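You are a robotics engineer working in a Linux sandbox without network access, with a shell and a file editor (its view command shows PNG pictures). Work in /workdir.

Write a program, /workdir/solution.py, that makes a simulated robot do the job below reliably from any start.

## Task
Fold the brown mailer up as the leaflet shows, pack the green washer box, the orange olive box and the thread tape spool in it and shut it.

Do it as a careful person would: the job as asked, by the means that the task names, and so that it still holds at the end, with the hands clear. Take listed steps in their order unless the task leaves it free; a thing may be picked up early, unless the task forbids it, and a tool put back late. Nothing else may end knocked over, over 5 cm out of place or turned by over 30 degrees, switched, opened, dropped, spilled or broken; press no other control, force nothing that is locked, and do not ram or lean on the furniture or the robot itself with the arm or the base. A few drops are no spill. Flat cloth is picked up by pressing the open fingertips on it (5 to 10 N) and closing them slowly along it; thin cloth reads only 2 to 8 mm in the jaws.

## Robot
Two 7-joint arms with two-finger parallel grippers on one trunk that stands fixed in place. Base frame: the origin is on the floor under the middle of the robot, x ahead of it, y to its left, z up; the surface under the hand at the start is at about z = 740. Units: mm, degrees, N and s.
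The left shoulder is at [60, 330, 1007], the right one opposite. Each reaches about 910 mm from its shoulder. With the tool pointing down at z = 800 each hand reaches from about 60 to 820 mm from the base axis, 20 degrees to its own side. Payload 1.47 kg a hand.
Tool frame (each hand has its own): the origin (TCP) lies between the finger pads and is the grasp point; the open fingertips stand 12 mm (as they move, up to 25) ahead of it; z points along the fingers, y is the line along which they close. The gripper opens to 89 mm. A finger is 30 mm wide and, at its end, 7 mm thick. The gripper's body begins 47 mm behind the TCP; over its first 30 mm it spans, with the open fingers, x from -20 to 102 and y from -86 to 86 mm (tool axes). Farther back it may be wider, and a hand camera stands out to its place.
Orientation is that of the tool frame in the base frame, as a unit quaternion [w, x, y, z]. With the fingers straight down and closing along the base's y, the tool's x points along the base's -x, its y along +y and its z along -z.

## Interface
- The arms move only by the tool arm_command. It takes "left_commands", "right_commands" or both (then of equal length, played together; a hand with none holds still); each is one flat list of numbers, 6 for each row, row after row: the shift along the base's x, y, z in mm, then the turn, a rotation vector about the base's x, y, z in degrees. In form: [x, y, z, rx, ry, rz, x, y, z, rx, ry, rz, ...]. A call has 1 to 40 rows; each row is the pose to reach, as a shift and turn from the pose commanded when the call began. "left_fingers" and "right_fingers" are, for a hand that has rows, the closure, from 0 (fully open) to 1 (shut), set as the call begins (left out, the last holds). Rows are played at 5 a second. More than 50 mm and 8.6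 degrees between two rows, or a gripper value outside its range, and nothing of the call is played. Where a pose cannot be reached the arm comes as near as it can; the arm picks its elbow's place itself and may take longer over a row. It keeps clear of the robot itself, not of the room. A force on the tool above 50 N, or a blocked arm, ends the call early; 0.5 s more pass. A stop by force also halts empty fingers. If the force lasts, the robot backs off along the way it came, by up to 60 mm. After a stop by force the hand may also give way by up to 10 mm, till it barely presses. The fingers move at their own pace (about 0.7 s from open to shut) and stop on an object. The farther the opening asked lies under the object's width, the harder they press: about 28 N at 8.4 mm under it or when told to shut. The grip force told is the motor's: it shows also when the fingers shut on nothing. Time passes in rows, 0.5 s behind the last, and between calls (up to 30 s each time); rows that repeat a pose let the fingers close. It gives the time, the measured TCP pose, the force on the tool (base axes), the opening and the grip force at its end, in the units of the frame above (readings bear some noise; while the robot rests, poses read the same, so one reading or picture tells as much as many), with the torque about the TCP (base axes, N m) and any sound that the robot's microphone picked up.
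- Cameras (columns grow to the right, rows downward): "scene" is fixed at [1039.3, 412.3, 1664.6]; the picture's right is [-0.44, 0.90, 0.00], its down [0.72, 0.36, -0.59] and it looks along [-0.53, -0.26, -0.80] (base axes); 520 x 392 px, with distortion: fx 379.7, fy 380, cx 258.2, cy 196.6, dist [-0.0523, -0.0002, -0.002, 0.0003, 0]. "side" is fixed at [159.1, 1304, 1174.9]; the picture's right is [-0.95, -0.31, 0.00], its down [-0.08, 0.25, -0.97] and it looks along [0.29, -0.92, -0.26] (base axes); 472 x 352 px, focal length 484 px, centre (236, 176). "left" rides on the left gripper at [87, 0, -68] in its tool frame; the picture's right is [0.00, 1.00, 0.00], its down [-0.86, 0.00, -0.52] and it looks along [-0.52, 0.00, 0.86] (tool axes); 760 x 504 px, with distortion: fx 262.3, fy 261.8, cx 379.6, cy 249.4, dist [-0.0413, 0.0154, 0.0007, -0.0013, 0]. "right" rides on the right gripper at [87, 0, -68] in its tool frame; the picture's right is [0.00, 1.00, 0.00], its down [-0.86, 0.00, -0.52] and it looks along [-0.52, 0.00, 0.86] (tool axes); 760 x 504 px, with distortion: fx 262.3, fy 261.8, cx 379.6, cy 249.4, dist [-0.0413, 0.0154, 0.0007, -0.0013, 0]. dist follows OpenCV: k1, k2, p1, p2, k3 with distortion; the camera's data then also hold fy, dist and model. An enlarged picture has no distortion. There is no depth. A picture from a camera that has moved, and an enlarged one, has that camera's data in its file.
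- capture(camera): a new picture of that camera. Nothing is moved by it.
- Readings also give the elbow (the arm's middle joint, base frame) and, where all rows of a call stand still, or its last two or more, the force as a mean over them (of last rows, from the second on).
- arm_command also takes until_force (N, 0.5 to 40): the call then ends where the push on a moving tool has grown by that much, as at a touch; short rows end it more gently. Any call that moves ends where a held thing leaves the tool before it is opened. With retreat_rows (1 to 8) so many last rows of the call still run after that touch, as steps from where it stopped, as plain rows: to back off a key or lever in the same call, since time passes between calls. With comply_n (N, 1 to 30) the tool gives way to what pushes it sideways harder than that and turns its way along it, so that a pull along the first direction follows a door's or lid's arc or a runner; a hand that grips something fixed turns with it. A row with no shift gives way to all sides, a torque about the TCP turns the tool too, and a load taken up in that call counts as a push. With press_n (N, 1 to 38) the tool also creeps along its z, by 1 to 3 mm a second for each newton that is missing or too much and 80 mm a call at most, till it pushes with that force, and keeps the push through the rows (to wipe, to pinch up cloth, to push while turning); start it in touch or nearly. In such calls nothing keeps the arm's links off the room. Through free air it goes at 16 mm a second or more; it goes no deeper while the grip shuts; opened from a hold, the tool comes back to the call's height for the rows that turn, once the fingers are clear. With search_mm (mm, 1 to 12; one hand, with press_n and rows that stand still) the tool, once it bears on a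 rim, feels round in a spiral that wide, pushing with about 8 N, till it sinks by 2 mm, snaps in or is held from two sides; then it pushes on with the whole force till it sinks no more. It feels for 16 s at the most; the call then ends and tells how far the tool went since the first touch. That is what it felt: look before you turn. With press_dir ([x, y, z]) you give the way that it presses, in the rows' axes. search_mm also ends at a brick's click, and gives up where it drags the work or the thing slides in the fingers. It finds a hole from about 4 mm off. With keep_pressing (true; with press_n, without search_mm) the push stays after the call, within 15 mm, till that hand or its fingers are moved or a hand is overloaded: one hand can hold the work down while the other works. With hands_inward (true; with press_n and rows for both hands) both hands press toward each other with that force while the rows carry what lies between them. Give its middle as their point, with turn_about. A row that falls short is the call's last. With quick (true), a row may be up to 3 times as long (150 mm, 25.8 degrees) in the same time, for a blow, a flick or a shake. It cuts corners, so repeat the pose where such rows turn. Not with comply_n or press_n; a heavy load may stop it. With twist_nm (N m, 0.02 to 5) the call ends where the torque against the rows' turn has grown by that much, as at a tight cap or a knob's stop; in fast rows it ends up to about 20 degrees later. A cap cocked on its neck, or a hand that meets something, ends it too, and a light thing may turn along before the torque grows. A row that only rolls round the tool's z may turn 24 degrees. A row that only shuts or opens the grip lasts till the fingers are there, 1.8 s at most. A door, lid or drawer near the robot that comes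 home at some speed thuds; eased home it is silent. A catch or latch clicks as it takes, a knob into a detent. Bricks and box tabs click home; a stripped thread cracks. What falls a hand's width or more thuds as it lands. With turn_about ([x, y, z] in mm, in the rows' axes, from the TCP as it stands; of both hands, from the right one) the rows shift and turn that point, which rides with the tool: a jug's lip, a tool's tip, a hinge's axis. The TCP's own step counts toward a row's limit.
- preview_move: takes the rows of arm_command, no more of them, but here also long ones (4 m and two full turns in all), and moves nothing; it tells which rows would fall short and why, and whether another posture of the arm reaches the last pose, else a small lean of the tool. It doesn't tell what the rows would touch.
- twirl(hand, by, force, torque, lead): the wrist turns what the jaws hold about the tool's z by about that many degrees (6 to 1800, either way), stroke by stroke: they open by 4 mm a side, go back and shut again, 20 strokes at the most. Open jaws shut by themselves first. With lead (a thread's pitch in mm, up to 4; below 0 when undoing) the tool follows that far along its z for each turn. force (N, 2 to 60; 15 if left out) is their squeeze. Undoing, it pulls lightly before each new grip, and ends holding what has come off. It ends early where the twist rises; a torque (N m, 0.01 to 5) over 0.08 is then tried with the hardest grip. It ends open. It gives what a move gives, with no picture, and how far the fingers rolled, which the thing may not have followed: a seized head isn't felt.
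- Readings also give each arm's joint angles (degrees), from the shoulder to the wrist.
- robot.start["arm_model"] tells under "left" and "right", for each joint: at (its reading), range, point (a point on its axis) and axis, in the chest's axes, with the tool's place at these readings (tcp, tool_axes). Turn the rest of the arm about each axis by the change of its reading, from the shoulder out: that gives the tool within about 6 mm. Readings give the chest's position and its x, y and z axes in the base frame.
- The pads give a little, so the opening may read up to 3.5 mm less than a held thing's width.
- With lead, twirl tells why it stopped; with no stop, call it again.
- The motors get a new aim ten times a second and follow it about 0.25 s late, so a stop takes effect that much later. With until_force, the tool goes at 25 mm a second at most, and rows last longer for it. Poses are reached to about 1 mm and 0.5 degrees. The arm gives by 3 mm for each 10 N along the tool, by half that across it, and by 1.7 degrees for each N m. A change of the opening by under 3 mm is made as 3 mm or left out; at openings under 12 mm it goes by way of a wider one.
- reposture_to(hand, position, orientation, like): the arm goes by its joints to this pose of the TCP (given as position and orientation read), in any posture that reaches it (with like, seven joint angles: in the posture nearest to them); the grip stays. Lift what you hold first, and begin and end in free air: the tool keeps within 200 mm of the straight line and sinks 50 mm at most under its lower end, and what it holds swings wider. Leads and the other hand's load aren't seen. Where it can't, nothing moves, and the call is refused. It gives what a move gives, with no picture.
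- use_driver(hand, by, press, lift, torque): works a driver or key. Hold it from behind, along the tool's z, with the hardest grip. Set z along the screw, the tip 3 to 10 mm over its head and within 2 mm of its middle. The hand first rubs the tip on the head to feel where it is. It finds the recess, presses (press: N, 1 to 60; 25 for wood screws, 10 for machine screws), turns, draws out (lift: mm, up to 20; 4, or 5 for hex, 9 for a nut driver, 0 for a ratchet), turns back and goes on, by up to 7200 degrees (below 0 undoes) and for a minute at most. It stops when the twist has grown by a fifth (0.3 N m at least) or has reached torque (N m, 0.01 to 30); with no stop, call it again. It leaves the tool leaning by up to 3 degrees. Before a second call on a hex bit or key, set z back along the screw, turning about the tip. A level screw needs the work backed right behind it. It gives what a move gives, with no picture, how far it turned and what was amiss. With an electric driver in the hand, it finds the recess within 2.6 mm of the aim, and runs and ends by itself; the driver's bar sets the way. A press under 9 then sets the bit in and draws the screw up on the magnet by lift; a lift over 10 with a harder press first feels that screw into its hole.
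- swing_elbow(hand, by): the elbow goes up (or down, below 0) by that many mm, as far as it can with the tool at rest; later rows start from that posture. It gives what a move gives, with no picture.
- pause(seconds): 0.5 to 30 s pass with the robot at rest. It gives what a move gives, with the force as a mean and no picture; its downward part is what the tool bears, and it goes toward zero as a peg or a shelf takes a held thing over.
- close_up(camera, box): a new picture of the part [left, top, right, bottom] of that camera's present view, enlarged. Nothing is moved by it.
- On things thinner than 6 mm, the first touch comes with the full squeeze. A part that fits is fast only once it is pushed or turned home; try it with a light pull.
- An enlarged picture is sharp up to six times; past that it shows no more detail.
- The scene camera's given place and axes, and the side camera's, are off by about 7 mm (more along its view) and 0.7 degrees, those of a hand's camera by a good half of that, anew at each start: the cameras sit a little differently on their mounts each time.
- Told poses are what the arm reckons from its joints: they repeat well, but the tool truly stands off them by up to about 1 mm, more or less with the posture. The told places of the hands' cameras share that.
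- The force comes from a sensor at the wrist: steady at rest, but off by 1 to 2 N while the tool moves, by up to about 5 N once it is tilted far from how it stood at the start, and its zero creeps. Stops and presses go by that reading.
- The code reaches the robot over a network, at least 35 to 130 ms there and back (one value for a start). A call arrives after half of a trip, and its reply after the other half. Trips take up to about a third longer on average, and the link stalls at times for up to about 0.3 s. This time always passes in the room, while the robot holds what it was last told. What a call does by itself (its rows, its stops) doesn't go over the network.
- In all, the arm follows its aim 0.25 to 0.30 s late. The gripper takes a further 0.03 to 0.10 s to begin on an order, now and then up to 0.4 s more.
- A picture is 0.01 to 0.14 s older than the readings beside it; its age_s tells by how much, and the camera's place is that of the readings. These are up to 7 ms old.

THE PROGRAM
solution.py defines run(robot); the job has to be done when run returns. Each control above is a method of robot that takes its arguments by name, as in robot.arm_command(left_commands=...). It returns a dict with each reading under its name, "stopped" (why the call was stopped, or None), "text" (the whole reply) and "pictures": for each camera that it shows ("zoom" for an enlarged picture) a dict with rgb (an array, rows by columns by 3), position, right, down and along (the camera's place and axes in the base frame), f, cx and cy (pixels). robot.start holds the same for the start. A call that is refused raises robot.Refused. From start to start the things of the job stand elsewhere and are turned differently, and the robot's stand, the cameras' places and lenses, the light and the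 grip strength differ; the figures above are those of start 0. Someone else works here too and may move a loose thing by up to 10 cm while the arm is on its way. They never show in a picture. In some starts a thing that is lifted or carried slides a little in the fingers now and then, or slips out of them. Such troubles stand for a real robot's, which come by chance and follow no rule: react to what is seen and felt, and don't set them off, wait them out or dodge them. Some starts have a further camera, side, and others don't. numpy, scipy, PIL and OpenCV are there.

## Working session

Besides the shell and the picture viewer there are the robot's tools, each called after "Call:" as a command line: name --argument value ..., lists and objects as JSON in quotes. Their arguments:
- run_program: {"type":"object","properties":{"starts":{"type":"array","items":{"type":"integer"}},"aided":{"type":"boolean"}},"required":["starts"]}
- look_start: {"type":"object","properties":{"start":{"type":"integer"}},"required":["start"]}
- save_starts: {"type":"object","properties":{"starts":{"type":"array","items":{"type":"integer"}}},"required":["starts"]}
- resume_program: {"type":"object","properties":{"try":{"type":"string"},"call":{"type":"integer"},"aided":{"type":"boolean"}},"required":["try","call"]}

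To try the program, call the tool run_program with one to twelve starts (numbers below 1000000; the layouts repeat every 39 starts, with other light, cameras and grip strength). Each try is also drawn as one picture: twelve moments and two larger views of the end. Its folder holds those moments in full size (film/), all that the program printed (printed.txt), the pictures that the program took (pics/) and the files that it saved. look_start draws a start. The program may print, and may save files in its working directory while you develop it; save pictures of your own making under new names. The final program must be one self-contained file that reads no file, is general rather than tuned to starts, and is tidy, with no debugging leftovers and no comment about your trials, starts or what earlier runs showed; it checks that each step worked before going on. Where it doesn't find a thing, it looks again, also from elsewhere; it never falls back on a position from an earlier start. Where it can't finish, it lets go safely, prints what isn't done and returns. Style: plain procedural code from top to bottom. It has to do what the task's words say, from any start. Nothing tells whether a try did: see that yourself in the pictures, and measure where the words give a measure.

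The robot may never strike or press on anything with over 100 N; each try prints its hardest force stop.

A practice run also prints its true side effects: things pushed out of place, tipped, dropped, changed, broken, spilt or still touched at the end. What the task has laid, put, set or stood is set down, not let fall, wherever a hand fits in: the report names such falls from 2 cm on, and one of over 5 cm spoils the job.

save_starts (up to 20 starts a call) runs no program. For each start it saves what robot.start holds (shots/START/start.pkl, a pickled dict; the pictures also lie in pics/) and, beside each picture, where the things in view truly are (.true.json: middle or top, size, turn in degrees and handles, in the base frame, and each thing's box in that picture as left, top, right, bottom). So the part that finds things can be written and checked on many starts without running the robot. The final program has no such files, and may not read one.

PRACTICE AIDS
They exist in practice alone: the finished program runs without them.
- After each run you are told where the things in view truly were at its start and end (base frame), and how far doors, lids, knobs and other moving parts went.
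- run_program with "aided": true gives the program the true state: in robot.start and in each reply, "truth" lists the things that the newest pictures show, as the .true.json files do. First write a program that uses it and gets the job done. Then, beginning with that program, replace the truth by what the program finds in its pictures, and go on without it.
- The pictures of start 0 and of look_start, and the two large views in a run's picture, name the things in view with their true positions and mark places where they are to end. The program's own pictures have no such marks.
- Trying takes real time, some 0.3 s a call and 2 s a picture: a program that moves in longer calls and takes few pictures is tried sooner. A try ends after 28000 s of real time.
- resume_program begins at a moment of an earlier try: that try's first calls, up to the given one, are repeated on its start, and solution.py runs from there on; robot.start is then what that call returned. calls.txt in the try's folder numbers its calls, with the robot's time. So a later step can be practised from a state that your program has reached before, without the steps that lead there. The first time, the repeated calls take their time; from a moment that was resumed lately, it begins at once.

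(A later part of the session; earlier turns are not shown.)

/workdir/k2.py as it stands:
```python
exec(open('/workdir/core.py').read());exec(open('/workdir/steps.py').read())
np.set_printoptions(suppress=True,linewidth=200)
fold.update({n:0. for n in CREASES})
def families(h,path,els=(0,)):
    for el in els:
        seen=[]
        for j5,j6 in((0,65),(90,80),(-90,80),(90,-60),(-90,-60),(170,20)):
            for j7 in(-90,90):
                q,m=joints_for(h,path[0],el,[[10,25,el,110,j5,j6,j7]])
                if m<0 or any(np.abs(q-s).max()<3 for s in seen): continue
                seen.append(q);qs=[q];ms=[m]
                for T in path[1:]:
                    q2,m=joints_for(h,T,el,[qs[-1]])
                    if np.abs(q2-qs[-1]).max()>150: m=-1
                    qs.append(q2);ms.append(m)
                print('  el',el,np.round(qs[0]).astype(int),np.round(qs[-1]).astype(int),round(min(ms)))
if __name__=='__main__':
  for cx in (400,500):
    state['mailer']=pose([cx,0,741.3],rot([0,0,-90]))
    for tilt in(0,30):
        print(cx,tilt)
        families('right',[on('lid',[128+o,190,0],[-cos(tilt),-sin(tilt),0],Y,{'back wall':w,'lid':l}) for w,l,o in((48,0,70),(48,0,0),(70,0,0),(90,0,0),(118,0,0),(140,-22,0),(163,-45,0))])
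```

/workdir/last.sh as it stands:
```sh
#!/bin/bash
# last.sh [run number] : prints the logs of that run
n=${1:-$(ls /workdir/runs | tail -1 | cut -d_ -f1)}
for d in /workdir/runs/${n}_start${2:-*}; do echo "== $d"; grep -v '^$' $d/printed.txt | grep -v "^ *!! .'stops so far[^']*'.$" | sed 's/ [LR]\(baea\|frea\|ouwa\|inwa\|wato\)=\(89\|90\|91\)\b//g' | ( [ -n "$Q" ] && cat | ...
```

```bash
cd /workdir && for s in 16 ; do W=260 ./last.sh 038 $s | tail -75; done
```

```text
@ mailer t=158.3 match 0.98 [415.6 0.4 -90.] ERR [-0. 2. 0.3] frwa=73/71 bawa=65/64 li=-1/-1
front wall t=168.0 | r tip [42.1 -57.9 34.9] err [0.2 -0.1 0.1] 0.1d F [-0. -0.2 1.4] op 2.9
@ mailer t=168.8 match 0.93 [416.3 0.9 -89.6] ERR [0.5 1.9 0.4] bawa=62/62
ear t=180.5 | l tip [-60. 46.3 33.7] err [-0.6 0.2 0.4] 0.2d F [-0.7 -0.2 0.4] op 0.0
ear t=194.2 | l tip [-62.2 -33. 22.7] err [-0.5 0.2 0.2] 0.2d F [-0.5 1. -0.1] op 0.0
@ mailer t=205.6 match 0.98 [418.2 -2.3 -89.5] ERR [1.6 -0.9 0.3] frwa=72/71 bawa=63 li=-2
front wall t=213.6 | l tip [-42.2 -58.2 34.5] err [-0.2 0.3 -0.2] 0.3d F [-0.2 -0.1 0.3] op 2.9
@ mailer t=214.4 match 0.89 [420.8 -1. -89.1] ERR [1.4 -1. -0.1] bawa=61/60
ear t=226.2 | r tip [59.3 45.8 33.1] err [-0.1 -0.2 -0.2] 0.3d F [0.9 -0.2 1.2] op 0.0
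ear t=240.2 | r tip [61.8 -32.7 22.4] err [-0. 0.5 -0.1] 0.3d F [0.7 1. 0.1] op 0.0
ears ANG bawa=59 frwa=90 Lbaea=72 Lfrea=81 Rbaea=75 Rfrea=81 ([419.0, 0.0, 742.0], -89.0, 0)
ears t=254.3 | r tip [90.3 14.8 30.4] err [-0.2 -0.3 -0.5] 0.1d F [-0.6 -0.5 0.7] op 3.1
pushed t=264.6 | r tip [87.6 3.4 3.7] err [-4.7 11.4 18.9] 2.5d F [1.1 4.2 30.3] op 3.1
pushed ANG bawa=92 frwa=92 Lbaea=72 Lfrea=81 ([417.0, 0.0, 742.0], -89.0, 0)
settled t=267.4 | r tip [89.8 3.7 5.4] err [-0.7 0.1 0.7] 0.3d F [-0.8 -0.9 2.] op 3.1
pinched ANG bawa=88 frwa=89 li=-16 Rbaea=88 Rfrea=88 ([422.0, 0.0, 741.0], -91.0, 0)
down ANG bawa=88 frwa=88 Linwa=13 Louwa=17 Lwato=35 ([419.0, -1.0, 743.0], -89.0, 1)
plough ANG bawa=85 Lbaea=88 Lfrea=88 Linwa=2 Louwa=82 Lwato=40 Rbaea=93 Rfrea=94 ([418.0, -5.0, 742.0], -87.0, 0)
plough ANG bawa=85 frwa=87 Linwa=24 Lwato=97 Rbaea=93 Rfrea=94 ([416.0, -5.0, 741.0], -87.0, 0)
squeezed ANG bawa=86 frwa=88 Linwa=110 Lwato=70 ([418.0, -1.0, 741.0], -89.0, 0)
 !! ['heard: click, click']
dragged t=314.2 | l tip [-90. -23.5 8.9] err [0.1 3.1 13.8] 0.9d F [-8. -7. 32.6] op 9.2
side wall t=317.4 | l tip [-90.1 -27. 8.2] err [-0.2 0.1 0.2] 0.2d F [0.3 0.7 -0.1] op 9.6
left ANG bawa=87 frwa=88 Linwa=98 Lwato=82 ([418.0, -1.0, 742.0], -89.0, 0)
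down ANG bawa=86 frwa=88 Linwa=98 Lwato=82 Rfrea=82 Rinwa=10 Rouwa=32 Rwato=12 ([417.0, -2.0, 744.0], -89.0, 1)
plough ANG frwa=88 Linwa=98 Lwato=82 Rinwa=11 Rwato=13 ([417.0, -1.0, 743.0], -89.0, 1)
plough ANG frwa=88 Linwa=98 Lwato=82 Rinwa=19 Rwato=99 ([417.0, -1.0, 741.0], -89.0, 0)
squeezed ANG frwa=88 Linwa=98 Lwato=82 Rinwa=110 Rwato=70 ([418.0, -1.0, 742.0], -89.0, 0)
 !! ['heard: click, click']
dragged t=355.8 | r tip [89.7 -24.3 7.9] err [-0.3 2.4 12.9] 0.6d F [7.3 -8.2 32.4] op 9.2
side wall t=358.9 | r tip [90.1 -27. 7.7] err [0.2 0.1 -0.3] 0.2d F [-0.2 0. 0.5] op 9.2
right ANG Linwa=97 Lwato=82 Rinwa=97 Rwato=83 ([417.0, -1.0, 741.0], -89.0, 0)
@ mailer t=368.8 match 0.97 [418.4 -1. -88.8] ERR [1. 0. 0.3] li=-17
seated t=380.2 | l tip [-88.4 -10.9 70.] err [0. 0. 0.] 0.0d F [-3.4 -5.1 18.8] op 31.2 | r tip [88.4 -10.7 69.7] err [0. 0. 0.] 0.0d F [3.2 -5.1 19.2] op 31.6
 !! ['stopped in row 3 (left hand): the held thing left the tool; the commanded pose is now the measured one']
tray ANG ([418.0, -1.0, 741.0], -89.0, 0)
@ green washer box t=394.2 | g [501 379 116] s0.80 ERR [0. 1.] -1
grasped t=399.3 | l tip [-378.4 91.5 8.4] err [-0.1 0.4 0.1] 0.1d F [0.1 -0.3 -0.1] op 61.9
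@ mailer t=408.1 match 0.96 [419. -1. -88.8] ERR [1.3 0. 0.2] li=-16
set down t=415.2 | l tip [-9.9 24.5 11.6] err [0. 0. 0.] 0.0d F [0.3 -0.1 0.] op 61.9
@ green washer box t=420.8 | g [446 11 92] s0.83 ERR [1. 1.] 1
nudged t=428.0 | l tip [-4.7 24.1 8.6] err [-0.2 0.1 -0.] 0.1d F [0.3 -0.1 -0.4] op 0.0
@ green washer box t=430.9 | g [447 51 90] s0.80 ERR [1. 2.] 0
green ANG bawa=89 frwa=89 li=-15 ([418.0, -1.0, 741.0], -89.0, 0)
@ orange olive box t=441.8 | o [653 335 -4] s0.76 ERR [0. 1.] 0
grasped t=447.1 | l tip [-330.8 241.3 5.7] err [0.1 0.3 0.6] 0.3d F [0.1 -0.3 0.2] op 55.9
@ mailer t=451.9 match 1.00 [418.8 -1.4 -88.9] ERR [1.2 -0.1 0.2] li=-16
set down t=458.3 | l tip [-13.7 -22.8 18.5] err [0. 0. 0.] 0.0d F [0.2 -0.3 -0.5] op 55.9
@ orange olive box t=463.9 | o [398 12 88] s0.64 ERR [2. 0.] -3
nudged t=471.5 | l tip [-11. -22.8 7.9] err [-0.6 0.2 0.9] 0.2d F [0.7 -0.1 -0.3] op 0.0
@ orange olive box t=474.6 | o [398 51 92] s0.52 ERR [3. 1.] 0
orange ANG bawa=89 frwa=89 li=-15 ([418.0, -1.0, 741.0], -89.0, 0)
@ thread tape spool t=491.7 | t [533 -312 152] s0.78 ERR [-1. 0.] 0
grasped t=497.6 | r tip [312.8 108.5 2.6] err [0. 0.5 -0.3] 0.1d F [0.4 0. 0.4] op 51.6
@ mailer t=502.4 match 0.99 [418. -0.2 -88.5] ERR [0.3 0.8 0.5] li=-17
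set down t=509.9 | r tip [21.1 -11.7 5.5] err [0. 0. 0.] 0.0d F [0.6 -0.1 0.8] op 51.6
@ thread tape spool t=515.5 | t [407 -24 0] s0.58 ERR [1. -2.] 0
thread ANG bawa=89 frwa=89 li=-15 ([418.0, -2.0, 741.0], -89.0, 0)
@ mailer t=526.9 match 0.99 [417.9 -0.9 -88.5] ERR [0.3 0.8 0.5] li=-17
side wall t=538.9 | r tip [90. -15. 27.7] err [-0. -0. -0.3] 0.1d F [0.3 0.1 0.6] op 9.6
tuck flap t=547.3 | l tip [-35.8 94.9 199.5] err [0.5 -0.5 0.4] 0.1d F [0.5 0.5 -0.6] op 2.9
@ mailer t=563.8 match 0.92 [413.9 1. -89.3] ERR [0.2 0.9 0.6] li=-17/-16 tufl=60
sweep ANG frwa=90 Lliwi=33 li=8 ([413.0, 0.0, 743.0], -89.0, 1)
sweep ANG frwa=90 Lliwi=23 li=19 ([412.0, 0.0, 741.0], -89.0, 0)
hem t=583.2 | l tip [-42.4 68.1 125.8] err [-0.4 -0.1 0.3] 0.1d F [-0.9 0.8 1.1] op 14.4
side wall t=598.2 | l tip [-89.4 -15.5 28.] err [0.5 -0.6 -0.1] 0.5d F [1.4 -0.3 0.3] op 9.6
@ mailer t=610.4 match 0.88 [418.5 -0.1 -89.4] ERR [1.3 0. 0.5] li=4/3 tufl=50/51
sweep ANG frwa=90 Lliwi=23 li=10 Rliwi=66 ([416.0, 0.0, 743.0], -90.0, 1)
sweep ANG frwa=90 Lliwi=23 Rliwi=138 tufl=51 ([418.0, 0.0, 742.0], -90.0, 0)
hem t=629.8 | r tip [41.9 46.3 125.7] err [-0.1 -0.6 -0.3] 0.1d F [-0.2 0.8 0.2] op 14.4
wings ANG Lliwi=23 Lwato=88 Rliwi=89 ([417.0, 0.0, 741.0], -90.0, 0)
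@ mailer t=644.8 match 0.95 [417.8 -0. -89.5] ERR [0.7 0.1 0.5] li=2/1 tufl=50/51 Lliwi=153/23 Rliwi=66/89 OVERRIDE
FAILED the hand found nothing to press on
end t=658.3 | l tip [-99. -8. 55.8] err [0. -0. 0.5] 0.1d F [0.5 0.1 -0.3] op 50.4 | r tip [197.4 -11.9 224.2] err [-0.1 -0.2 -0.3] 0.4d F [0.3 0.1 0.3] op 79.6
failed ANG bawa=90 frwa=90 Lliwi=23 Lwato=88 Rliwi=89 tufl=51 ([422.0, -20.0, 741.0], -97.0, 0)
```

View /workdir/runs/038_start16/sheet.png

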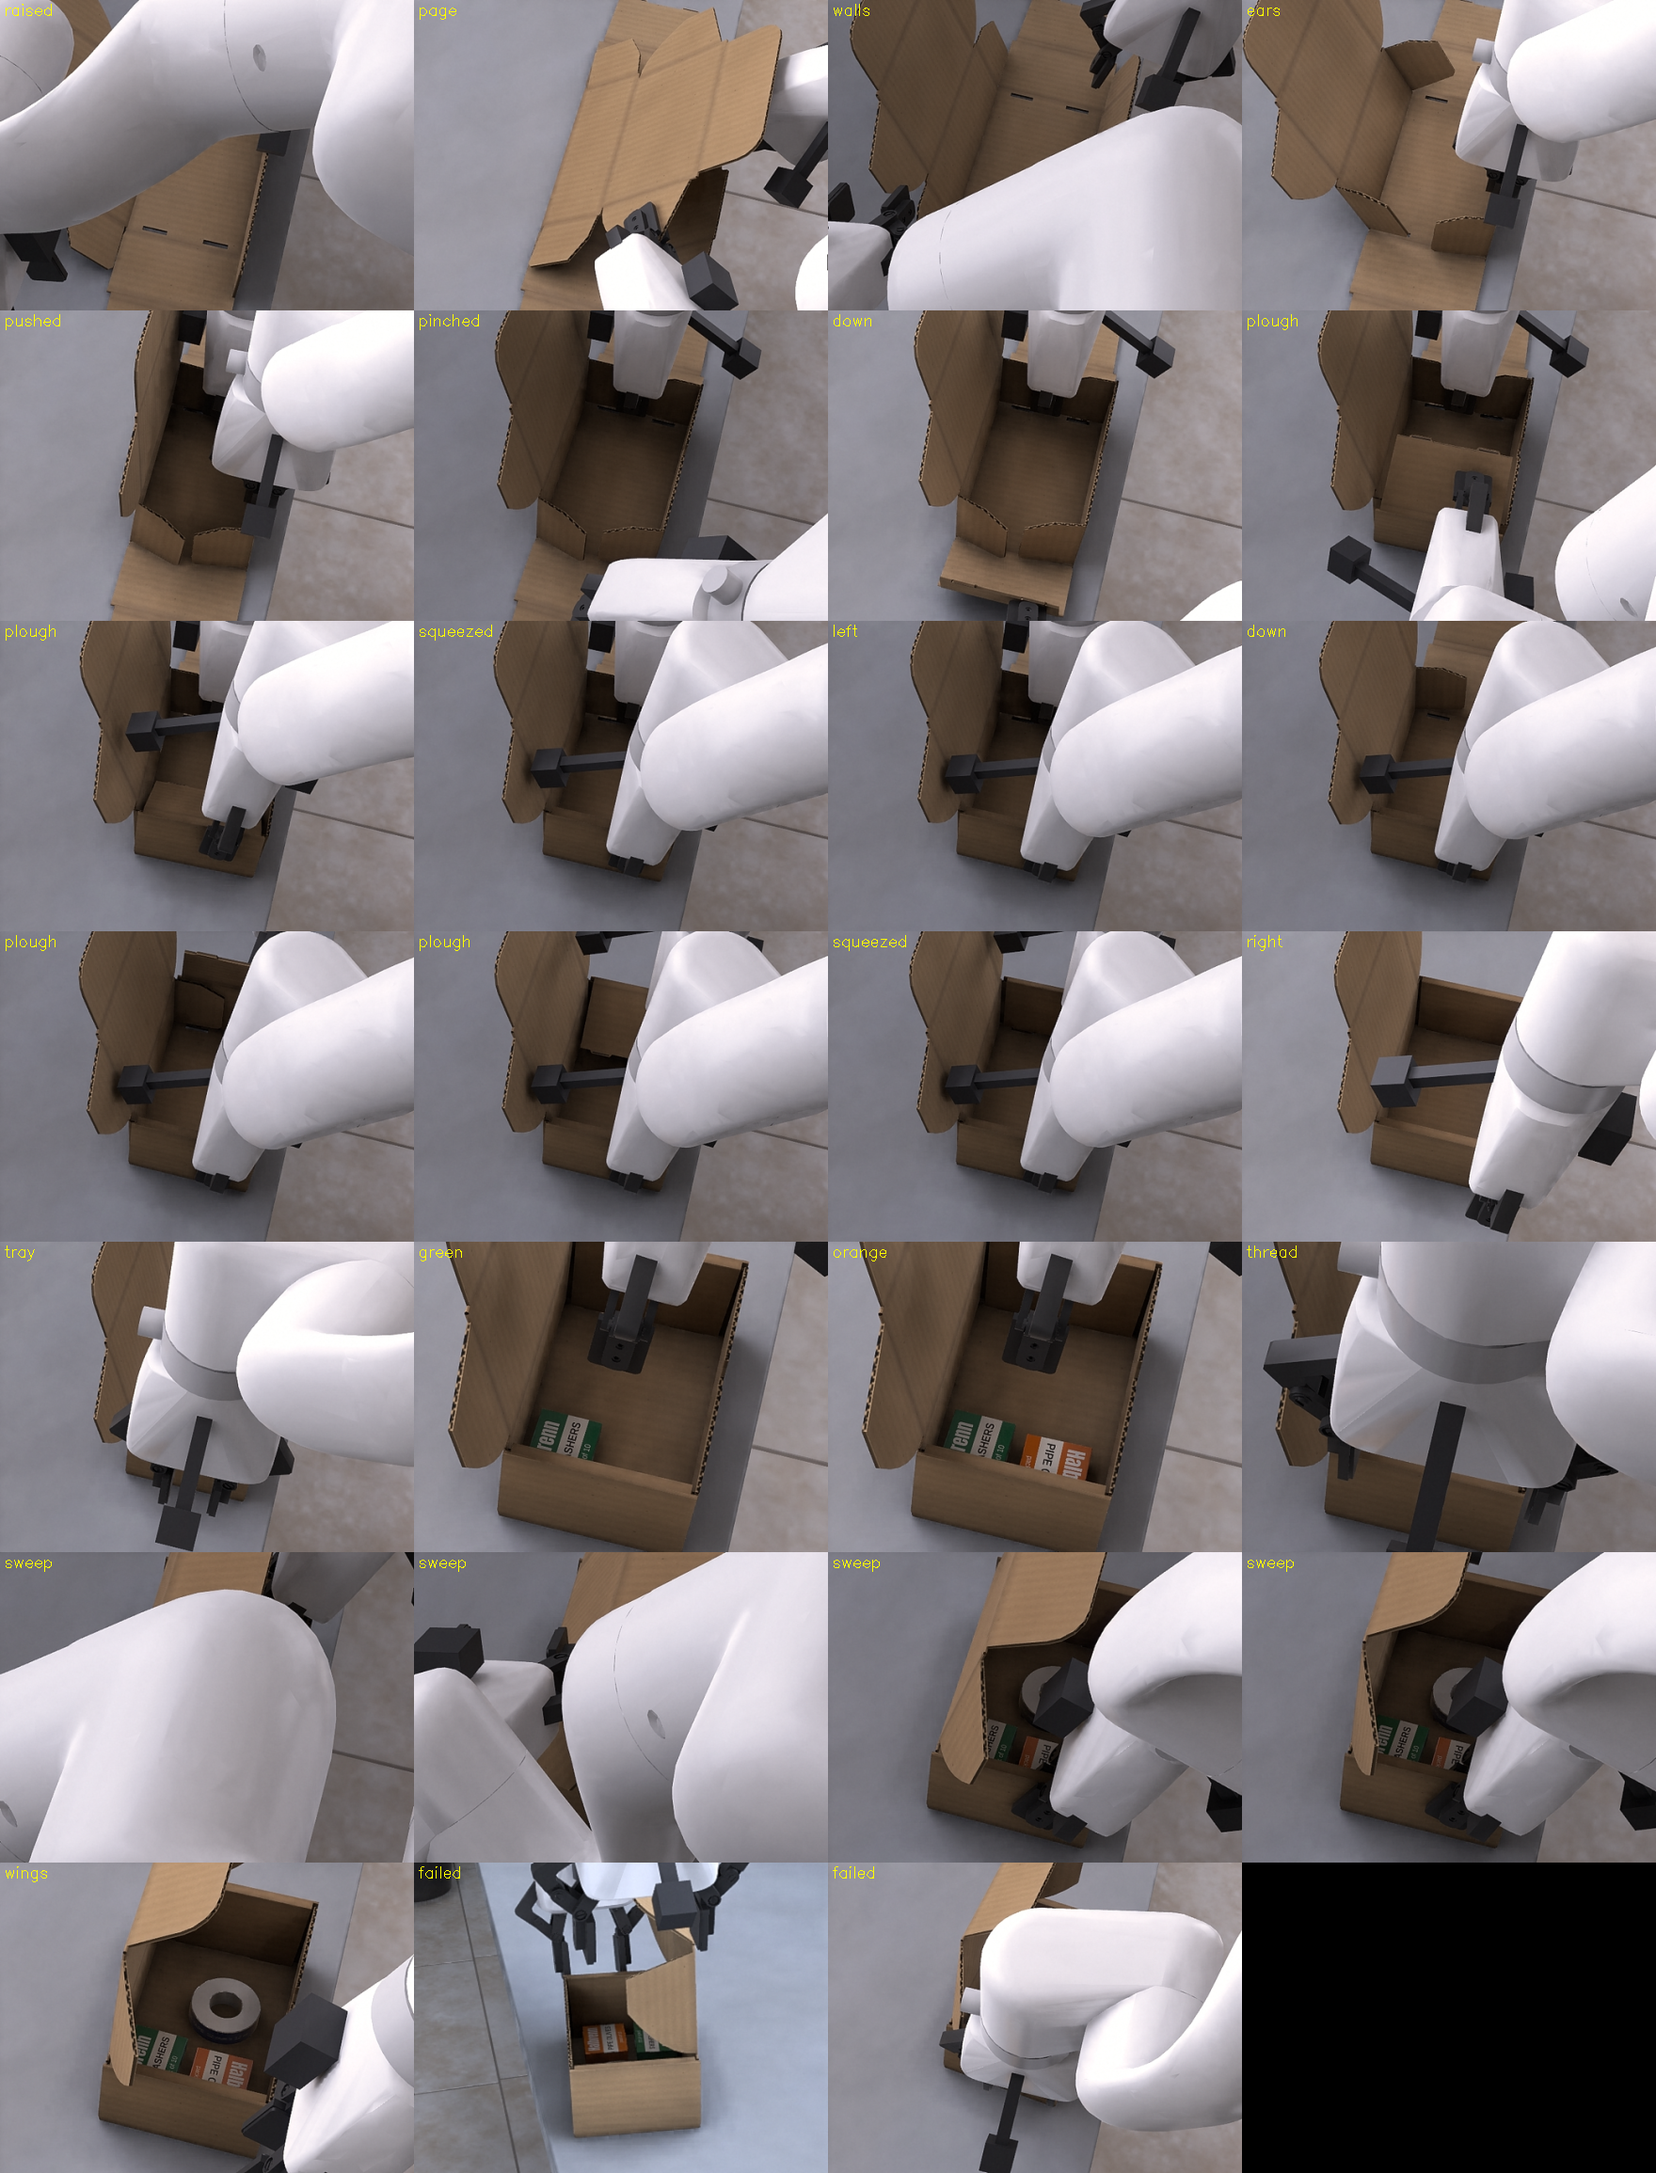

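```bash
cd /workdir && cat steps2.py; W=260 ./last.sh 038 7 | tail -22;  W=260 ./last.sh 038 1 | tail -42
```

```text
def rim_finger(hand, height=0.0):
    s = SIGN[hand]
    return on('base', [s * 102, -8, 68.3 + height], [-s * sin(18), 0, -cos(18)], s * X, ahead=tips(50))


def hold_rim(hand):
    outward = state['mailer'][:3, 0] * SIGN[hand]
    swing_to(hand, pose(100 * outward) @ rim_finger(hand, 70), 50)
    go({hand: [pose(10 * outward) @ rim_finger(hand, 25), rim_finger(hand, 6)]}, mm=20)
    bear_down(hand, 26)
    show('rim', hand, True)


def seat_walls():
    def spot(h, height):
        return on('base', [SIGN[h] * 90, -12, 71 + height], -Z, SIGN[h] * X, ahead=tips(30))

    for h in HANDS:
        swing_to(h, pose(60 * SIGN[h] * state['mailer'][:3, 0]) @ spot(h, 70), 30)
    go({h: [spot(h, 25), spot(h, 4)] for h in HANDS}, mm=20)
    move({h: aim[h] for h in HANDS}, rest=12, press_n=22)
    show('seated')
    snap('seated', size=150)
    go({h: [spot(h, 30), pose(110 * SIGN[h] * state['mailer'][:3, 0]) @ spot(h, 90)] for h in HANDS})
    snap('seated', size=150)


def let_go_rim(hand):
    go({hand: [shifted(hand, 15 * Z), shifted(hand, [SIGN[hand] * 130, -20, 70])]})


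def tuck_grip(hand, angle, out=0.0):
    s = SIGN[hand]
    return on('tuck flap', [s * 60, 270, 0], [-s * cos(20), -sin(20), 0], -Y, {'tuck flap': angle}, out)


def crease_tuck(hand):
    swing_to(hand, tuck_grip(hand, 0, 70), 60)
    go({hand: tuck_grip(hand, 0)}, mm=15)
    set_jaws(hand, 0)
    show('tuck', hand, True)
    go({hand: [tuck_grip(hand, a) for a in np.linspace(0, 112, 12)]}, mm=15, rest=2)
    show('tuck112', hand, True)
    snap('tuck112', at=(0, 40, 130), size=150, cams=('side', 'scene'))
    go({hand: [tuck_grip(hand, a) for a in np.linspace(112, 62, 6)]}, mm=15)
    set_jaws(hand, 45)
    go({hand: tuck_grip(hand, 62, 90)})
    fold['tuck flap'] = 62


def wing_jaws(hand, u, z, swing, width):
    s = SIGN[hand]
    normal = np.array([s * sin(swing), 0, cos(swing)])
    along = np.array([-s * cos(swing), 0, sin(swing)]) * cos(25) - Y * sin(25)
    return on('lid', np.array([s * u, 175, z]) - normal * width / 2, along, -Y, ahead=tips(width))


WING_PATH = ((134, -20, 25), (131, 15, 25), (119, 35, 22), (97, 44, 12), (72, 43, 0), (44, 36, 0))


def crease_wing(hand):
    s = SIGN[hand]
    swing_to(hand, wing_jaws(hand, 220, -50, 25, 62), 62)
    go({hand: wing_jaws(hand, *WING_PATH[0], 62)}, mm=25)
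    for part in (WING_PATH[1:3], WING_PATH[3:]):
        go({hand: [wing_jaws(hand, *p, 62) for p in part]}, mm=10, rest=1)
        show('sweep', hand, True)
        snap('sweep', at=(s * 60, 50, 120), size=130, cams=('scene',))
    for width in (38, 14):
        go({hand: wing_jaws(hand, 42, width - 1.5, 0, width)}, jaws={hand: width}, mm=4, rest=2)
    show('hem', hand)
    snap('hem', at=(s * 60, 50, 120), size=130, cams=('scene',))
    leave_wing(hand)
    snap('wing', at=(s * 60, 50, 120), size=130, cams=('scene',))
    fold[f'{hand} lid wing'] = 92


def straddle(lid, tuck, width, pitch=None, reach=None):
    """Fingertips either side of the tuck flap's crease; pitch leaves the lid's finger free, reach the flap's."""
    L, F = (panel(name, {'lid': lid, 'tuck flap': tuck}, np.eye(4)) for name in ('lid', 'tuck flap'))
    front = apply(F, [42, 235 + 30, -2])
    if reach is not None:
        across = np.array([0, cos(pitch), sin(pitch)])
        front = apply(L, [42, 235 - reach, -2]) - across * width
    elif pitch is None:
        backs = apply(L, [[42, y, -2] for y in np.arange(160, 235, 0.25)])
        across = unit(backs[np.argmin(np.abs(np.linalg.norm(backs - front, axis=1) - width))] - front)
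    else:
        across = np.array([0, cos(pitch), sin(pitch)])
    return on('base', front + across * width / 2, np.cross(across, X), -X, ahead=tips(width) - 1.5)


def shut_lid(hand):
    def part(path, **options):
        go({hand: path}, mm=8, deg=5, rest=1, **options)
        show('shut', q=True)
        snap('shut', at=(0, 0, 90), size=150, cams=('side',))

    part([pose(40 * Z) @ straddle(-12, 60, 66, -20)] + [straddle(a, 62 + a / 7, 66, -20) for a in (-12, 0, 14, 28)])
    part([straddle(30, 68, 40)], jaws={hand: 40})
    part([straddle(*p, 40) for p in ((37, 85), (44, 102))], until_force=18)
    part([straddle(*p, 40) for p in ((49, 113), (56, 114))], until_force=18)
    part([straddle(*p, 40) for p in ((63, 111), (69, 106))], until_force=18)
    part([straddle(70, 100, 62, 20, 38)], jaws={hand: 62})
    part([straddle(a, 90, 62, 20, 38) for a in (77, 84)], until_force=18)
    part([straddle(92, 90, 62, 20, 38)], until_force=15)
    part([shifted(hand, [0, -5, 30])])


def wall_grip(hand, out=0.0):
    return on('base', [SIGN[hand] * 90, -15, 28], [0, sin(22), -cos(22)], -Y, ahead=tips(9) + out)


def hold_wall(hand):
    outward = state['mailer'][:3, 0] * SIGN[hand]
    swing_to(hand, pose(90 * outward) @ wall_grip(hand, 110), 34)
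    go({hand: [wall_grip(hand, 80), wall_grip(hand, 50), wall_grip(hand)]}, mm=20)
    set_jaws(hand, 0)
    show('wall', hand, True)


def let_go_wall(hand):
    outward = state['mailer'][:3, 0] * SIGN[hand]
    set_jaws(hand, 30)
    go({hand: [wall_grip(hand, 70), pose(110 * outward) @ wall_grip(hand, 110)]}, mm=25)


def leave_wing(hand):
    go({hand: wing_jaws(hand, 58, 30, 0, 36)}, jaws={hand: 36}, mm=6, rest=1)
    go({hand: [wing_jaws(hand, 75, 34, 0, 36), wing_jaws(hand, 100, 32, 0, 36), wing_jaws(hand, 220, 20, 0, 36)]}, mm=15)
@ orange olive box t=501.0 | o [638 350 36] s0.86 ERR [1. 0.] 0
@ orange olive box t=506.1 | o [637 350 36] s0.76 ERR [0. 0.] 0
grasped t=511.2 | l tip [-353. 150.3 4.8] err [-0.2 -0.2 -0.3] 0.1d F [-0.5 0.6 -0.] op 55.9
@ mailer t=517.7 match 0.94 [492.6 10.5 -89.2] ERR [1.6 -0.5 0.4] li=-14
set down t=524.7 | l tip [-14. -23.4 7.9] err [0. 0. 0.] 0.0d F [-0.4 0.9 0.4] op 55.9
@ orange olive box t=530.5 | o [469 25 88] s0.68 ERR [0. 1.] -3
nudged t=538.5 | l tip [-10.7 -22.9 6.7] err [-0.2 0.1 -0.3] 0.4d F [-0.5 0.6 0.] op 0.0
@ orange olive box t=541.6 | o [470 89 90] s0.34 ERR [1. 27.] -1
@ orange olive box t=549.5 | o [511 55 88] s0.31 ERR [42. -7.] -3
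@ orange olive box t=557.7 | o None s0.00 TRUE [469.0, 62.0, 751.0]
@ orange olive box t=565.0 | o [466 70 82] s0.51 ERR [-3. 8.] -9
@ orange olive box t=573.0 | o [468 67 92] s0.47 ERR [-1. 5.] 1
@ orange olive box t=580.9 | o [511 50 90] s0.30 ERR [42. -12.] -1
@ orange olive box t=585.7 | o [468 80 178] s0.33 ERR [-1. 18.] 87
@ orange olive box t=592.2 | o [464 87 182] s0.29 ERR [-5. 25.] -89
@ orange olive box t=596.8 | o [463 88 8] s0.29 ERR [-6. 26.] -83
 !! ['stopped in row 3 (left hand): the force on the tool passed its limit at 58 N (the readings are from after the stop); the commanded pose is now the mea']
grasped t=600.2 | l tip [-73.5 -16.4 61.] err [0. 0. 0.] 0.0d F [0.7 -2. 5.2] op 82.1
 !! ['stopped in row 2 (left hand): the held thing left the tool; the commanded pose is now the measured one']
FAILED the orange olive box could not be packed
end t=603.9 | l tip [-78.5 -29. 121.2] err [-0.5 -0.4 -0.3] 0.2d F [-0.3 0.3 0.5] op 80.0 | r tip [197.3 -14.9 224.7] err [-0. 0.1 0.2] 0.2d F [0.3 -0.3 -0.8] op 79.6
failed ANG bawa=91 frwa=91 Linwa=88 li=-12 ([497.0, 11.0, 741.0], -88.0, 0)
seated t=479.4 | l tip [-88.3 -11.1 68.9] err [0. 0. 0.] 0.0d F [-2.9 -6.7 18.4] op 31.9 | r tip [88.8 -10.8 68.8] err [0. 0. 0.] 0.0d F [2.4 -4.7 18.3] op 31.3
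 !! ['stopped in row 3 (left hand): the held thing left the tool; the commanded pose is now the measured one']
tray ANG ([493.0, -3.0, 741.0], -91.0, 0)
@ green washer box t=494.9 | g [635 331 176] s0.80 ERR [-1. 1.] 0
grasped t=499.9 | l tip [-338.5 137.3 9.1] err [-0.2 -0.1 0.8] 0.3d F [-0.6 -1. 1.9] op 61.9
@ mailer t=504.6 match 0.95 [492.2 -5.6 -91.] ERR [-0.8 -2.3 -0.2] li=-16
set down t=511.5 | l tip [-9.9 24.1 12.2] err [0. 0. 0.] 0.0d F [-0.5 -0.6 0.] op 61.9
@ green washer box t=516.8 | g [519 6 88] s0.84 ERR [3. 2.] -1
nudged t=523.8 | l tip [-4.7 23.1 8.4] err [-0.1 -0.9 -0.2] 0.3d F [-0.4 -0.7 0.1] op 0.0
@ green washer box t=526.6 | g [522 39 88] s0.77 ERR [3. 2.] 0
green ANG bawa=89 frwa=89 li=-14 ([494.0, 6.0, 741.0], -91.0, 0)
@ orange olive box t=536.4 | o [527 407 46] s0.73 ERR [-1. -1.] 0
grasped t=541.2 | l tip [-413.1 28.4 5.4] err [-0. 0.6 0.3] 0.2d F [-0.5 -0.7 0.2] op 56.1
@ mailer t=547.6 match 0.95 [493.4 4.5 -90.9] ERR [-0.6 -1.9 -0.1] li=-16
set down t=554.4 | l tip [-13.8 -22.8 8.4] err [0. 0. 0.] 0.0d F [-0.2 -0.1 -0.2] op 56.1
@ orange olive box t=560.0 | o [476 20 84] s0.62 ERR [5. 2.] -5
nudged t=567.3 | l tip [-10.6 -23.4 6.9] err [-0.2 -0.2 -0.1] 0.5d F [-0.3 -0.3 -0.4] op 0.0
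@ orange olive box t=570.4 | o [485 51 178] s0.49 ERR [12. -6.] 89
orange ANG bawa=89 frwa=89 li=-14 ([494.0, 6.0, 741.0], -91.0, 0)
@ thread tape spool t=588.5 | t [569 -460 4] s0.79 ERR [1. 0.] -0
grasped t=593.5 | r tip [463.8 82.4 2.5] err [0.5 -0.2 -0.5] 0.2d F [-0.6 0.4 -0.2] op 52.1
@ mailer t=599.8 match 0.93 [495.4 7.6 -90.8] ERR [1.4 1.3 -0.] li=-16
set down t=606.0 | r tip [21. -11.9 21.2] err [0. 0. 0.] 0.0d F [-0.3 0.7 0.3] op 52.1
@ thread tape spool t=611.4 | t [485 -16 28] s0.59 ERR [1. -2.] 0
thread ANG bawa=89 frwa=89 li=-14 ([494.0, 6.0, 741.0], -91.0, 0)
@ mailer t=622.6 match 0.95 [495.3 7.4 -90.8] ERR [1.3 1.1 -0.1] li=-16
side wall t=634.7 | r tip [90.4 -15.3 27.7] err [0.5 -0.3 -0.3] 0.2d F [-0.7 0.6 0.2] op 9.7
tuck flap t=643.7 | l tip [-36.4 93.2 199.8] err [-0. 0.1 -0.1] 0.3d F [0.2 -0.4 -0.7] op 2.7
@ mailer t=660.2 match 0.98 [488. 1.2 -83.2] ERR [2.1 0.3 -0.2] li=-17/-14 tufl=59
sweep ANG frwa=90 Lliwi=32 li=9 ([485.0, 0.0, 743.0], -83.0, 1)
sweep ANG frwa=90 Lliwi=23 li=18 ([485.0, 1.0, 742.0], -83.0, 0)
hem t=679.6 | l tip [-42.3 68.1 125.7] err [-0.3 0.4 -0.] 0.3d F [-1.5 -0.3 1.1] op 14.1
side wall t=694.4 | l tip [-90. -14.9 27.9] err [0. 0. -0.1] 0.1d F [-0.9 -0.5 0.3] op 9.7
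@ mailer t=708.3 match 0.91 [485.1 -45.4 -98.8] ERR [-1.1 -2.1 -0.5] li=4/3 tufl=52/53
sweep ANG frwa=90 Lliwi=22 li=9 Rliwi=66 ([485.0, -43.0, 742.0], -99.0, 0)
sweep ANG frwa=90 Lliwi=22 Rliwi=137 tufl=53 ([486.0, -43.0, 742.0], -98.0, 0)
hem t=727.9 | r tip [41.8 46.7 125.6] err [-0.2 -0.4 -0.3] 0.2d F [-1.9 -0. 0.5] op 14.5
wings ANG Lliwi=22 Rliwi=89 ([486.0, -43.0, 741.0], -98.0, 0)
@ mailer t=742.8 match 0.96 [485.1 -44.6 -98.7] ERR [-1.1 -1.5 -0.5] li=3/2 tufl=52/53 Lliwi=156/22 Rliwi=74/89 OVERRIDE
FAILED the hand found nothing to press on
end t=756.2 | l tip [-99. -7.8 55.8] err [0. 0.2 0.4] 0.1d F [-0.5 -0.8 -0.3] op 50.4 | r tip [200. -17.9 224.8] err [0.4 -0. 0.] 0.2d F [-0.3 0.2 -0.3] op 80.4
failed ANG bawa=90 frwa=90 Lliwi=21 Rliwi=89 tufl=53 ([493.0, -68.0, 741.0], -111.0, 0)
```

```bash
cd /workdir && W=300 Q=1 ./last.sh 038 20 | tail -9; tail -8 runs/038_start20/calls.txt | cut -c1-330; for s in 0 1 15 28; do G='pegs|steered|meant|@ mailer' W=200 ./last.sh 038 $s | head -12; done; cat geo.py | head -70
```

```text
ear t=313.0 | r tip [62.2 -33.3 22.6] err [0.4 -0.2 0.1] 0.3d F [0.7 1. -0.] op 0.0
ears ANG bawa=59 frwa=90 Lbaea=73 Lfrea=84 Rbaea=74 Rfrea=82 ([415.0, -1.0, 741.0], -90.0, 0)
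ears t=327.2 | r tip [91.3 14.9 30.1] err [0.7 -0.2 -0.7] 0.2d F [0.2 0.1 0.2] op 2.9
pushed t=337.4 | r tip [88.9 2.7 2.1] err [-3.4 10.8 17.3] 2.0d F [3.7 5.1 28.9] op 3.2
pushed ANG bawa=92 frwa=92 Lbaea=73 Lfrea=84 ([413.0, 0.0, 742.0], -89.0, 0)
settled t=340.4 | r tip [90.5 2.7 3.1] err [0.1 -0.2 -0.] 0.4d F [0.7 0.3 0.6] op 2.9
FAILED it found no way there; nothing moved
end t=344.1 | l tip [-41.1 -56.8 111.3] err [-0.2 -0.1 0.1] 0.1d F [-0.2 0.1 0.3] op 44.6 q [41 -3 3 136 0 47 134] | r tip [90.5 2.4 3.4] err [-0. -0.4 0.3] 0.2d F [0.1 0.3 1.1] op 3.2 q [16 14 18 137 -9 29 -140]
failed ANG bawa=90 frwa=90 Lfrea=83 li=-5 ([414.0, 0.0, 742.0], -90.0, 0)
175 335.9 s arm_command
176 337.4 s arm_command
177 337.4 s close_up
178 340.4 s arm_command
179 343.1 s arm_command
180 344.1 s arm_command
181 344.3 s close_up
182 345.1 s close_up
== /workdir/runs/038_start0
@ mailer t=38.0 match 0.94 [510. 77.7 -106.9] ERR [0.8 0.1 0.1]
pegs t=46.4 | l tip [-155.9 -79.9 -2.4] err [-0.5 0.1 -0.1] 0.3d F [0.2 -0.2 0.7] op 0.0 | r tip [155.3 80.3 -1.9] err [-0.2 0.2 0.4] 0.2d F [0.1 0.3 1.5] op 0.0
steered t=53.6 | l tip [-51.7 -131.9 0.1] err [-0.6 1.6 2.4] 0.4d F [-2.2 1.7 6.5] op 0.0 | r tip [193.4 97.6 -2.] err [0.1 0.2 0.3] 0.2d F [0.1 0.5 -0.4] op 0.0
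@ meant t=56.1 [472. 15. -90.]
@ mailer t=61.4 match 0.96 [471.6 23.8 -95.6] ERR [0.9 -0.2 0.3]
pegs t=69.4 | l tip [-155.8 -80.2 -2.3] err [-0.2 -0.2 -0.] 0.3d F [0.1 0. 0.3] op 0.0 | r tip [155.1 80.4 -2.1] err [-0.5 0.4 0.2] 0.3d F [-0.5 -0.1 1.] op 0.0
steered t=76.6 | l tip [-133.3 -88.3 -2.4] err [0.4 -0.2 -0.1] 0.2d F [-0.3 -0.2 -0.1] op 0.0 | r tip [150.9 90.8 -1.9] err [-0.3 0.2 0.4] 0.3d F [0.4 0.1 -0.4] op 0.0
@ meant t=79.2 [472. 15. -90.]
@ mailer t=83.7 match 0.97 [471.4 15.1 -90.7] ERR [1. 0.1 0.3]
@ mailer t=99.8 match 0.95 [471.5 14.4 -90.7] ERR [1.2 -0.6 0.4]
@ mailer t=139.5 match 0.97 [439.3 -3.2 -87.4] ERR [0.1 2.8 0.3] bawa=32/32
== /workdir/runs/038_start1
@ mailer t=60.9 match 0.95 [625.6 -73.7 91.3] ERR [-0.3 -0.7 0.2]
pegs t=70.1 | l tip [155.6 -80.4 -2.4] err [0.2 -0.4 -0.1] 0.3d F [0.2 -0.1 0.2] op 0.0 | r tip [-155.4 79.7 -2.5] err [0.2 -0.1 -0.2] 0.4d F [-0. -0.2 0.1] op 0.0
steered t=79.8 | l tip [222.7 242.9 -2.1] err [0.1 0.4 0.2] 0.4d F [0.4 -0.1 0.] op 0.0 | r tip [68.5 -56.2 -2.2] err [-0.5 0.4 0.1] 0.3d F [0. -0.3 0.1] op 0.0
@ meant t=83.2 [529.4 70. -179.3]
@ mailer t=91.2 match 0.92 [532. 69.9 179.8] ERR [0.9 -0.4 -0.2]
pegs t=102.3 | l tip [-155.3 -80. -2.6] err [0.2 -0. -0.3] 0.1d F [0.2 -0.3 0.4] op 0.0 | r tip [155.2 79.9 -2.1] err [-0.2 -0.2 0.2] 0.3d F [-0.4 -0.4 0.] op 0.0
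steered t=109.6 | l tip [85.3 -97.1 0.3] err [-1.1 -1.9 2.6] 0.5d F [-1.6 -3.1 8.7] op 0.0 | r tip [-64.9 205.3 -0.] err [-0.1 0.2 2.3] 0.3d F [1.9 -0.3 6.2] op 0.0
@ meant t=112.1 [521. 15. -90.]
@ mailer t=116.9 match 0.98 [512.4 31.4 -121.8] ERR [0.4 0. -0.]
pegs t=125.4 | l tip [-155.7 -80.5 -2.4] err [-0.2 -0.4 -0.1] 0.3d F [-0.2 -0.2 0.5] op 0.0 | r tip [155.2 79.9 -2.1] err [-0.2 -0.1 0.2] 0.3d F [-0.6 0.1 0.] op 0.0
steered t=132.7 | l tip [-79.3 -126.6 0.1] err [-0.3 0.5 2.4] 0.2d F [-2.6 0.5 5.6] op 0.0 | r tip [97.1 159. -0.1] err [-0.6 0.1 2.2] 0.3d F [1. -1.6 5.2] op 0.0
== /workdir/runs/038_start15
@ mailer t=59.4 match 0.95 [593. -126. -89.1] ERR [1.4 -0.2 -0.]
pegs t=67.8 | l tip [-155.6 -79.9 -2.2] err [-0.1 0.1 0.1] 0.1d F [-0.1 -0.1 -0.2] op 0.0 | r tip [155.5 80.1 -2.4] err [-0. 0.2 -0.1] 0.2d F [-0.1 -0.2 0.4] op 0.0
steered t=77.6 | l tip [-294. -140.8 -1.9] err [-0.2 -0.6 0.4] 0.1d F [-0.1 0.3 -0.1] op 0.0 | r tip [9.6 6.4 0.4] err [-0.1 1.4 2.7] 0.5d F [1.9 1.6 6.2] op 0.0
@ meant t=80.0 [523. 15. -90.]
@ mailer t=84.7 match 0.97 [555.1 -19.6 -93.7] ERR [1.1 -0.6 0.1]
pegs t=94.3 | l tip [-155.5 -79.9 -1.8] err [0.1 0.1 0.5] 0.1d F [0.1 0. 0.] op 0.0 | r tip [155.5 79.9 -1.9] err [-0.1 -0.1 0.4] 0.2d F [-0.5 -0.2 -0.3] op 0.0
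steered t=101.5 | l tip [-177.4 -119.3 -2.] err [0.4 -0.3 0.3] 0.4d F [-0.8 -0.1 -0.5] op 0.0 | r tip [111.7 49.1 0.4] err [-1.1 -1.1 2.7] 0.4d F [0.9 -2.4 6.5] op 0.0
@ meant t=104.1 [523. 15. -90.]
@ mailer t=108.9 match 0.97 [544.5 7.3 -95.2] ERR [1.5 0.3 -0.3]
pegs t=117.0 | l tip [-155.2 -80.2 -2.1] err [0.2 -0.2 0.2] 0.2d F [0.1 0.4 0.1] op 0.0 | r tip [155.4 79.4 -1.9] err [-0.1 -0.6 0.4] 0.2d F [-0.4 -0.3 0.] op 0.0
steered t=124.2 | l tip [-148.8 -111.2 -2.] err [-0. -0.7 0.3] 0.2d F [-0.5 -0.2 0.1] op 0.0 | r tip [137.1 66.3 -2.1] err [-0.3 -0. 0.2] 0.3d F [-0.2 -0.3 0.] op 0.0
== /workdir/runs/038_start28
@ mailer t=61.1 match 0.97 [544.4 220.9 129.1] ERR [-0.9 0.5 0.2]
pegs t=71.1 | l tip [155.5 -80. -2.] err [-0. -0. 0.3] 0.2d F [0.3 0.3 1.3] op 0.0 | r tip [-155.5 80.1 -1.7] err [0. 0.1 0.6] 0.1d F [0.1 0. 0.1] op 0.0
steered t=78.8 | l tip [111. 259.4 -1.9] err [0.2 -0.3 0.4] 0.4d F [0.2 0. 0.] op 0.0 | r tip [-193.2 116.8 -2.2] err [0.3 -0.1 0.1] 0.1d F [0.1 -0.3 -0.1] op 0.0
@ meant t=81.4 [424.3 70. -179.2]
@ mailer t=88.7 match 0.95 [424.2 70.6 -179.7] ERR [-0.6 0. 0.1]
pegs t=100.5 | l tip [-155.4 -80.2 -2.1] err [0.1 -0.3 0.2] 0.2d F [-0.2 -0.4 0.4] op 0.0 | r tip [155.6 79.9 -2.2] err [0.2 -0.1 0.1] 0.2d F [-0.4 -0.7 0.] op 0.0
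steered t=107.8 | l tip [128.7 -95.9 -2.4] err [-0. -0.4 -0.1] 0.3d F [0.2 -0.5 1.1] op 0.0 | r tip [-19.8 206.5 -2.3] err [0. 0.2 -0.] 0.4d F [0.2 -0.2 0.4] op 0.0
@ meant t=110.4 [370. 15. -90.]
@ mailer t=115.4 match 0.95 [400.8 48.2 -122.7] ERR [-0.6 0.6 0.1]
pegs t=124.5 | l tip [-155.5 -80.3 -1.7] err [0. -0.2 0.6] 0.1d F [0.2 -0.1 0.3] op 0.0 | r tip [155.2 79.8 -2.] err [-0.3 -0.2 0.3] 0.1d F [-0.5 0. 0.] op 0.0
steered t=131.8 | l tip [-42.1 -151. 0.4] err [-0.5 1.3 2.7] 0.3d F [-3.4 0.1 7.5] op 0.0 | r tip [130.9 136.2 -2.4] err [0.1 -0.3 -0.1] 0.3d F [-0.2 0.2 -0.3] op 0.0
exec(open('/workdir/k2.py').read().split("if __name__")[0])
def mir(p,s): return [(s*x,y) for x,y in p]
OUT={'base':[(-93.3,-56.5),(93.3,-56.5),(93.3,56.5),(-93.3,56.5)],
 'front wall':[(-90,-125.3),(90,-125.3),(90,-56.5),(-90,-56.5)],'back wall':[(-90,56.5),(90,56.5),(90,125.6),(-90,125.6)],
 'lid':[(-82,125.6),(82,125.6),(82,235),(-82,235)],'tuck flap':[(-76,235),(76,235),(76,287),(66,297),(-66,297),(-76,287)]}
ear=[(90,59.6),(137.5,59.6),(141.5,63.5),(141.5,108.4),(117.3,121.9),(90,123.6)]
for n,s in SIGN.items():
    OUT[f'{n} back ear']=mir(ear,s);OUT[f'{n} front ear']=[(s*x,-y) for x,y in ear]
    OUT[f'{n} outer wall']=mir([(93.3,-58),(162.4,-58),(162.4,58),(93.3,58)],s)
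    OUT[f'{n} wall top']=mir([(162.4,-56),(169.1,-54),(169.1,54),(162.4,56)],s)
    OUT[f'{n} inner wall']=mir([(169.1,-54),(235.5,-51),(235.5,51),(169.1,54)],s)
    OUT[f'{n} lid wing']=mir([(82,128),(100.8,133.6),(117,145.4),(130.8,160.6),(141,175),(141,207.4),(82,228.4)],s)
def boxpts(f,z0,z1,step=4):
    P=[]
    for z in np.linspace(z0,z1,int(abs(z1-z0)/step)+2):
        x0,x1,y0,y1=f(z)
        xs=np.linspace(x0,x1,int((x1-x0)/step)+2);ys=np.linspace(y0,y1,int(abs(y1-y0)/step)+2)
        if z in(z0,z1): P+=[(x,y,z) for x in xs for y in ys]
        else: P+=[(x,y,z) for x in xs for y in(y0,y1)]+[(x,y,z) for x in(x0,x1) for y in ys]
    return np.array(P)
_g={}
def gripper(w):
    if w not in _g:
        t=tips(w);G={}
        for s in(1,-1):
            G['finger'+'+-'[s<0]]=boxpts(lambda z:(-15,15,s*w/2,s*(w/2+np.interp(t-z,[0,38,46],[7,14,17]))),t,t-46,2.5)
            G['knuckle'+'+-'[s<0]]=boxpts(lambda z:(-12,12,s*np.interp(z,[-47,t-46],[min(w/2,15),w/2]),s*np.interp(z,[-80,-62,t-61,t-46],[45,max(56,w/2+40),w/2+32,w/2+17])),t-46,-80)
        G['body']=boxpts(lambda z:(-np.interp(z,[-140,-77,-47],[38,24,20]),np.interp(z,[-140,-77,-47],[38,24,20]),-np.interp(z,[-140,-100,-47],[40,52,45]),np.interp(z,[-140,-100,-47],[40,52,45])),-47,-140)
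        G['camera']=np.vstack([apply(pose([87,0,-68],rot([0,-31,0])),boxpts(lambda z:(-17,17,-17,17),0,-36)),boxpts(lambda z:(np.interp(z,[-125,-85],[30,80]),np.interp(z,[-125,-85],[44,94]),-5,5),-85,-125)])
        G['plug']=boxpts(lambda z:(-50,-25,-18,18),-85,-125)
        G['wrist']=np.array([(45*cos(a),45*sin(a),z) for a in range(0,360,10) for z in range(-150,-300,-6)])
        _g[w]=G
    return _g[w]
def pdist(P,poly):
    poly=np.array(poly,float);q=P[:,:2];d=np.full(len(q),1e9);ins=np.zeros(len(q),bool)
    for a,b in zip(poly,np.roll(poly,-1,0)):
        t=np.clip((q-a)@(b-a)/((b-a)@(b-a)),0,1);d=np.minimum(d,np.linalg.norm(q-a-t[:,None]*(b-a),axis=1))
        ins^=((a[1]>q[:,1])!=(b[1]>q[:,1]))&(q[:,0]<(b[0]-a[0])*(q[:,1]-a[1])/(b[1]-a[1]+1e-12)+a[0])
    d[ins]=0
    return np.hypot(d,np.maximum(np.abs(P[:,2])-1.5,0))
def clear(T,w,angles={},limit=8,skip=(),other=None):
    out=[]
    G={k:apply(T,P) for k,P in gripper(w).items()}
    for n in OUT:
        if n in skip: continue
        Pi=np.linalg.inv(panel(n,angles))
        for k,P in G.items():
            d=pdist(apply(Pi,P),OUT[n]).min()
            if d<limit: out.append(f'{k}|{n}:{d:.0f}')
    for k,P in G.items():
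        if P[:,2].min()-740<limit: out.append(f'{k}|table:{P[:,2].min()-740:.0f}')
    if other:
        from scipy.spatial import cKDTree
        for k2,Q in gripper(other[1]).items():
            tr=cKDTree(apply(other[0],Q))
            for k,P in G.items():
                d=tr.query(P)[0].min()
                if d<limit+12: out.append(f'{k}|OTHER {k2}:{d:.0f}')
    return ' '.join(out)
def trace(h,path,el=0):
    q=None
    for T in path:
        q,m=joints_for(h,T,el,None if q is None else [q]);print('   ',np.round(q).astype(int),round(m))
def place(x,y,yaw): state['mailer']=pose([x,y,741.3],rot([0,0,yaw]))
def fk(hand,q):
    p,R=np.array([60,-330.0*SIGN[hand],1007]),np.eye(3)
    for i in range(7):
        p=p+R@LINKS[i];R=R@rot((Y if i%2 else Z*SIGN[hand])*q[i])
    return pose(p+R@LINKS[7],R*[-1,-1,1])
def swingcheck(hand,A,B,w,limit=25,other=None,n=12):
```

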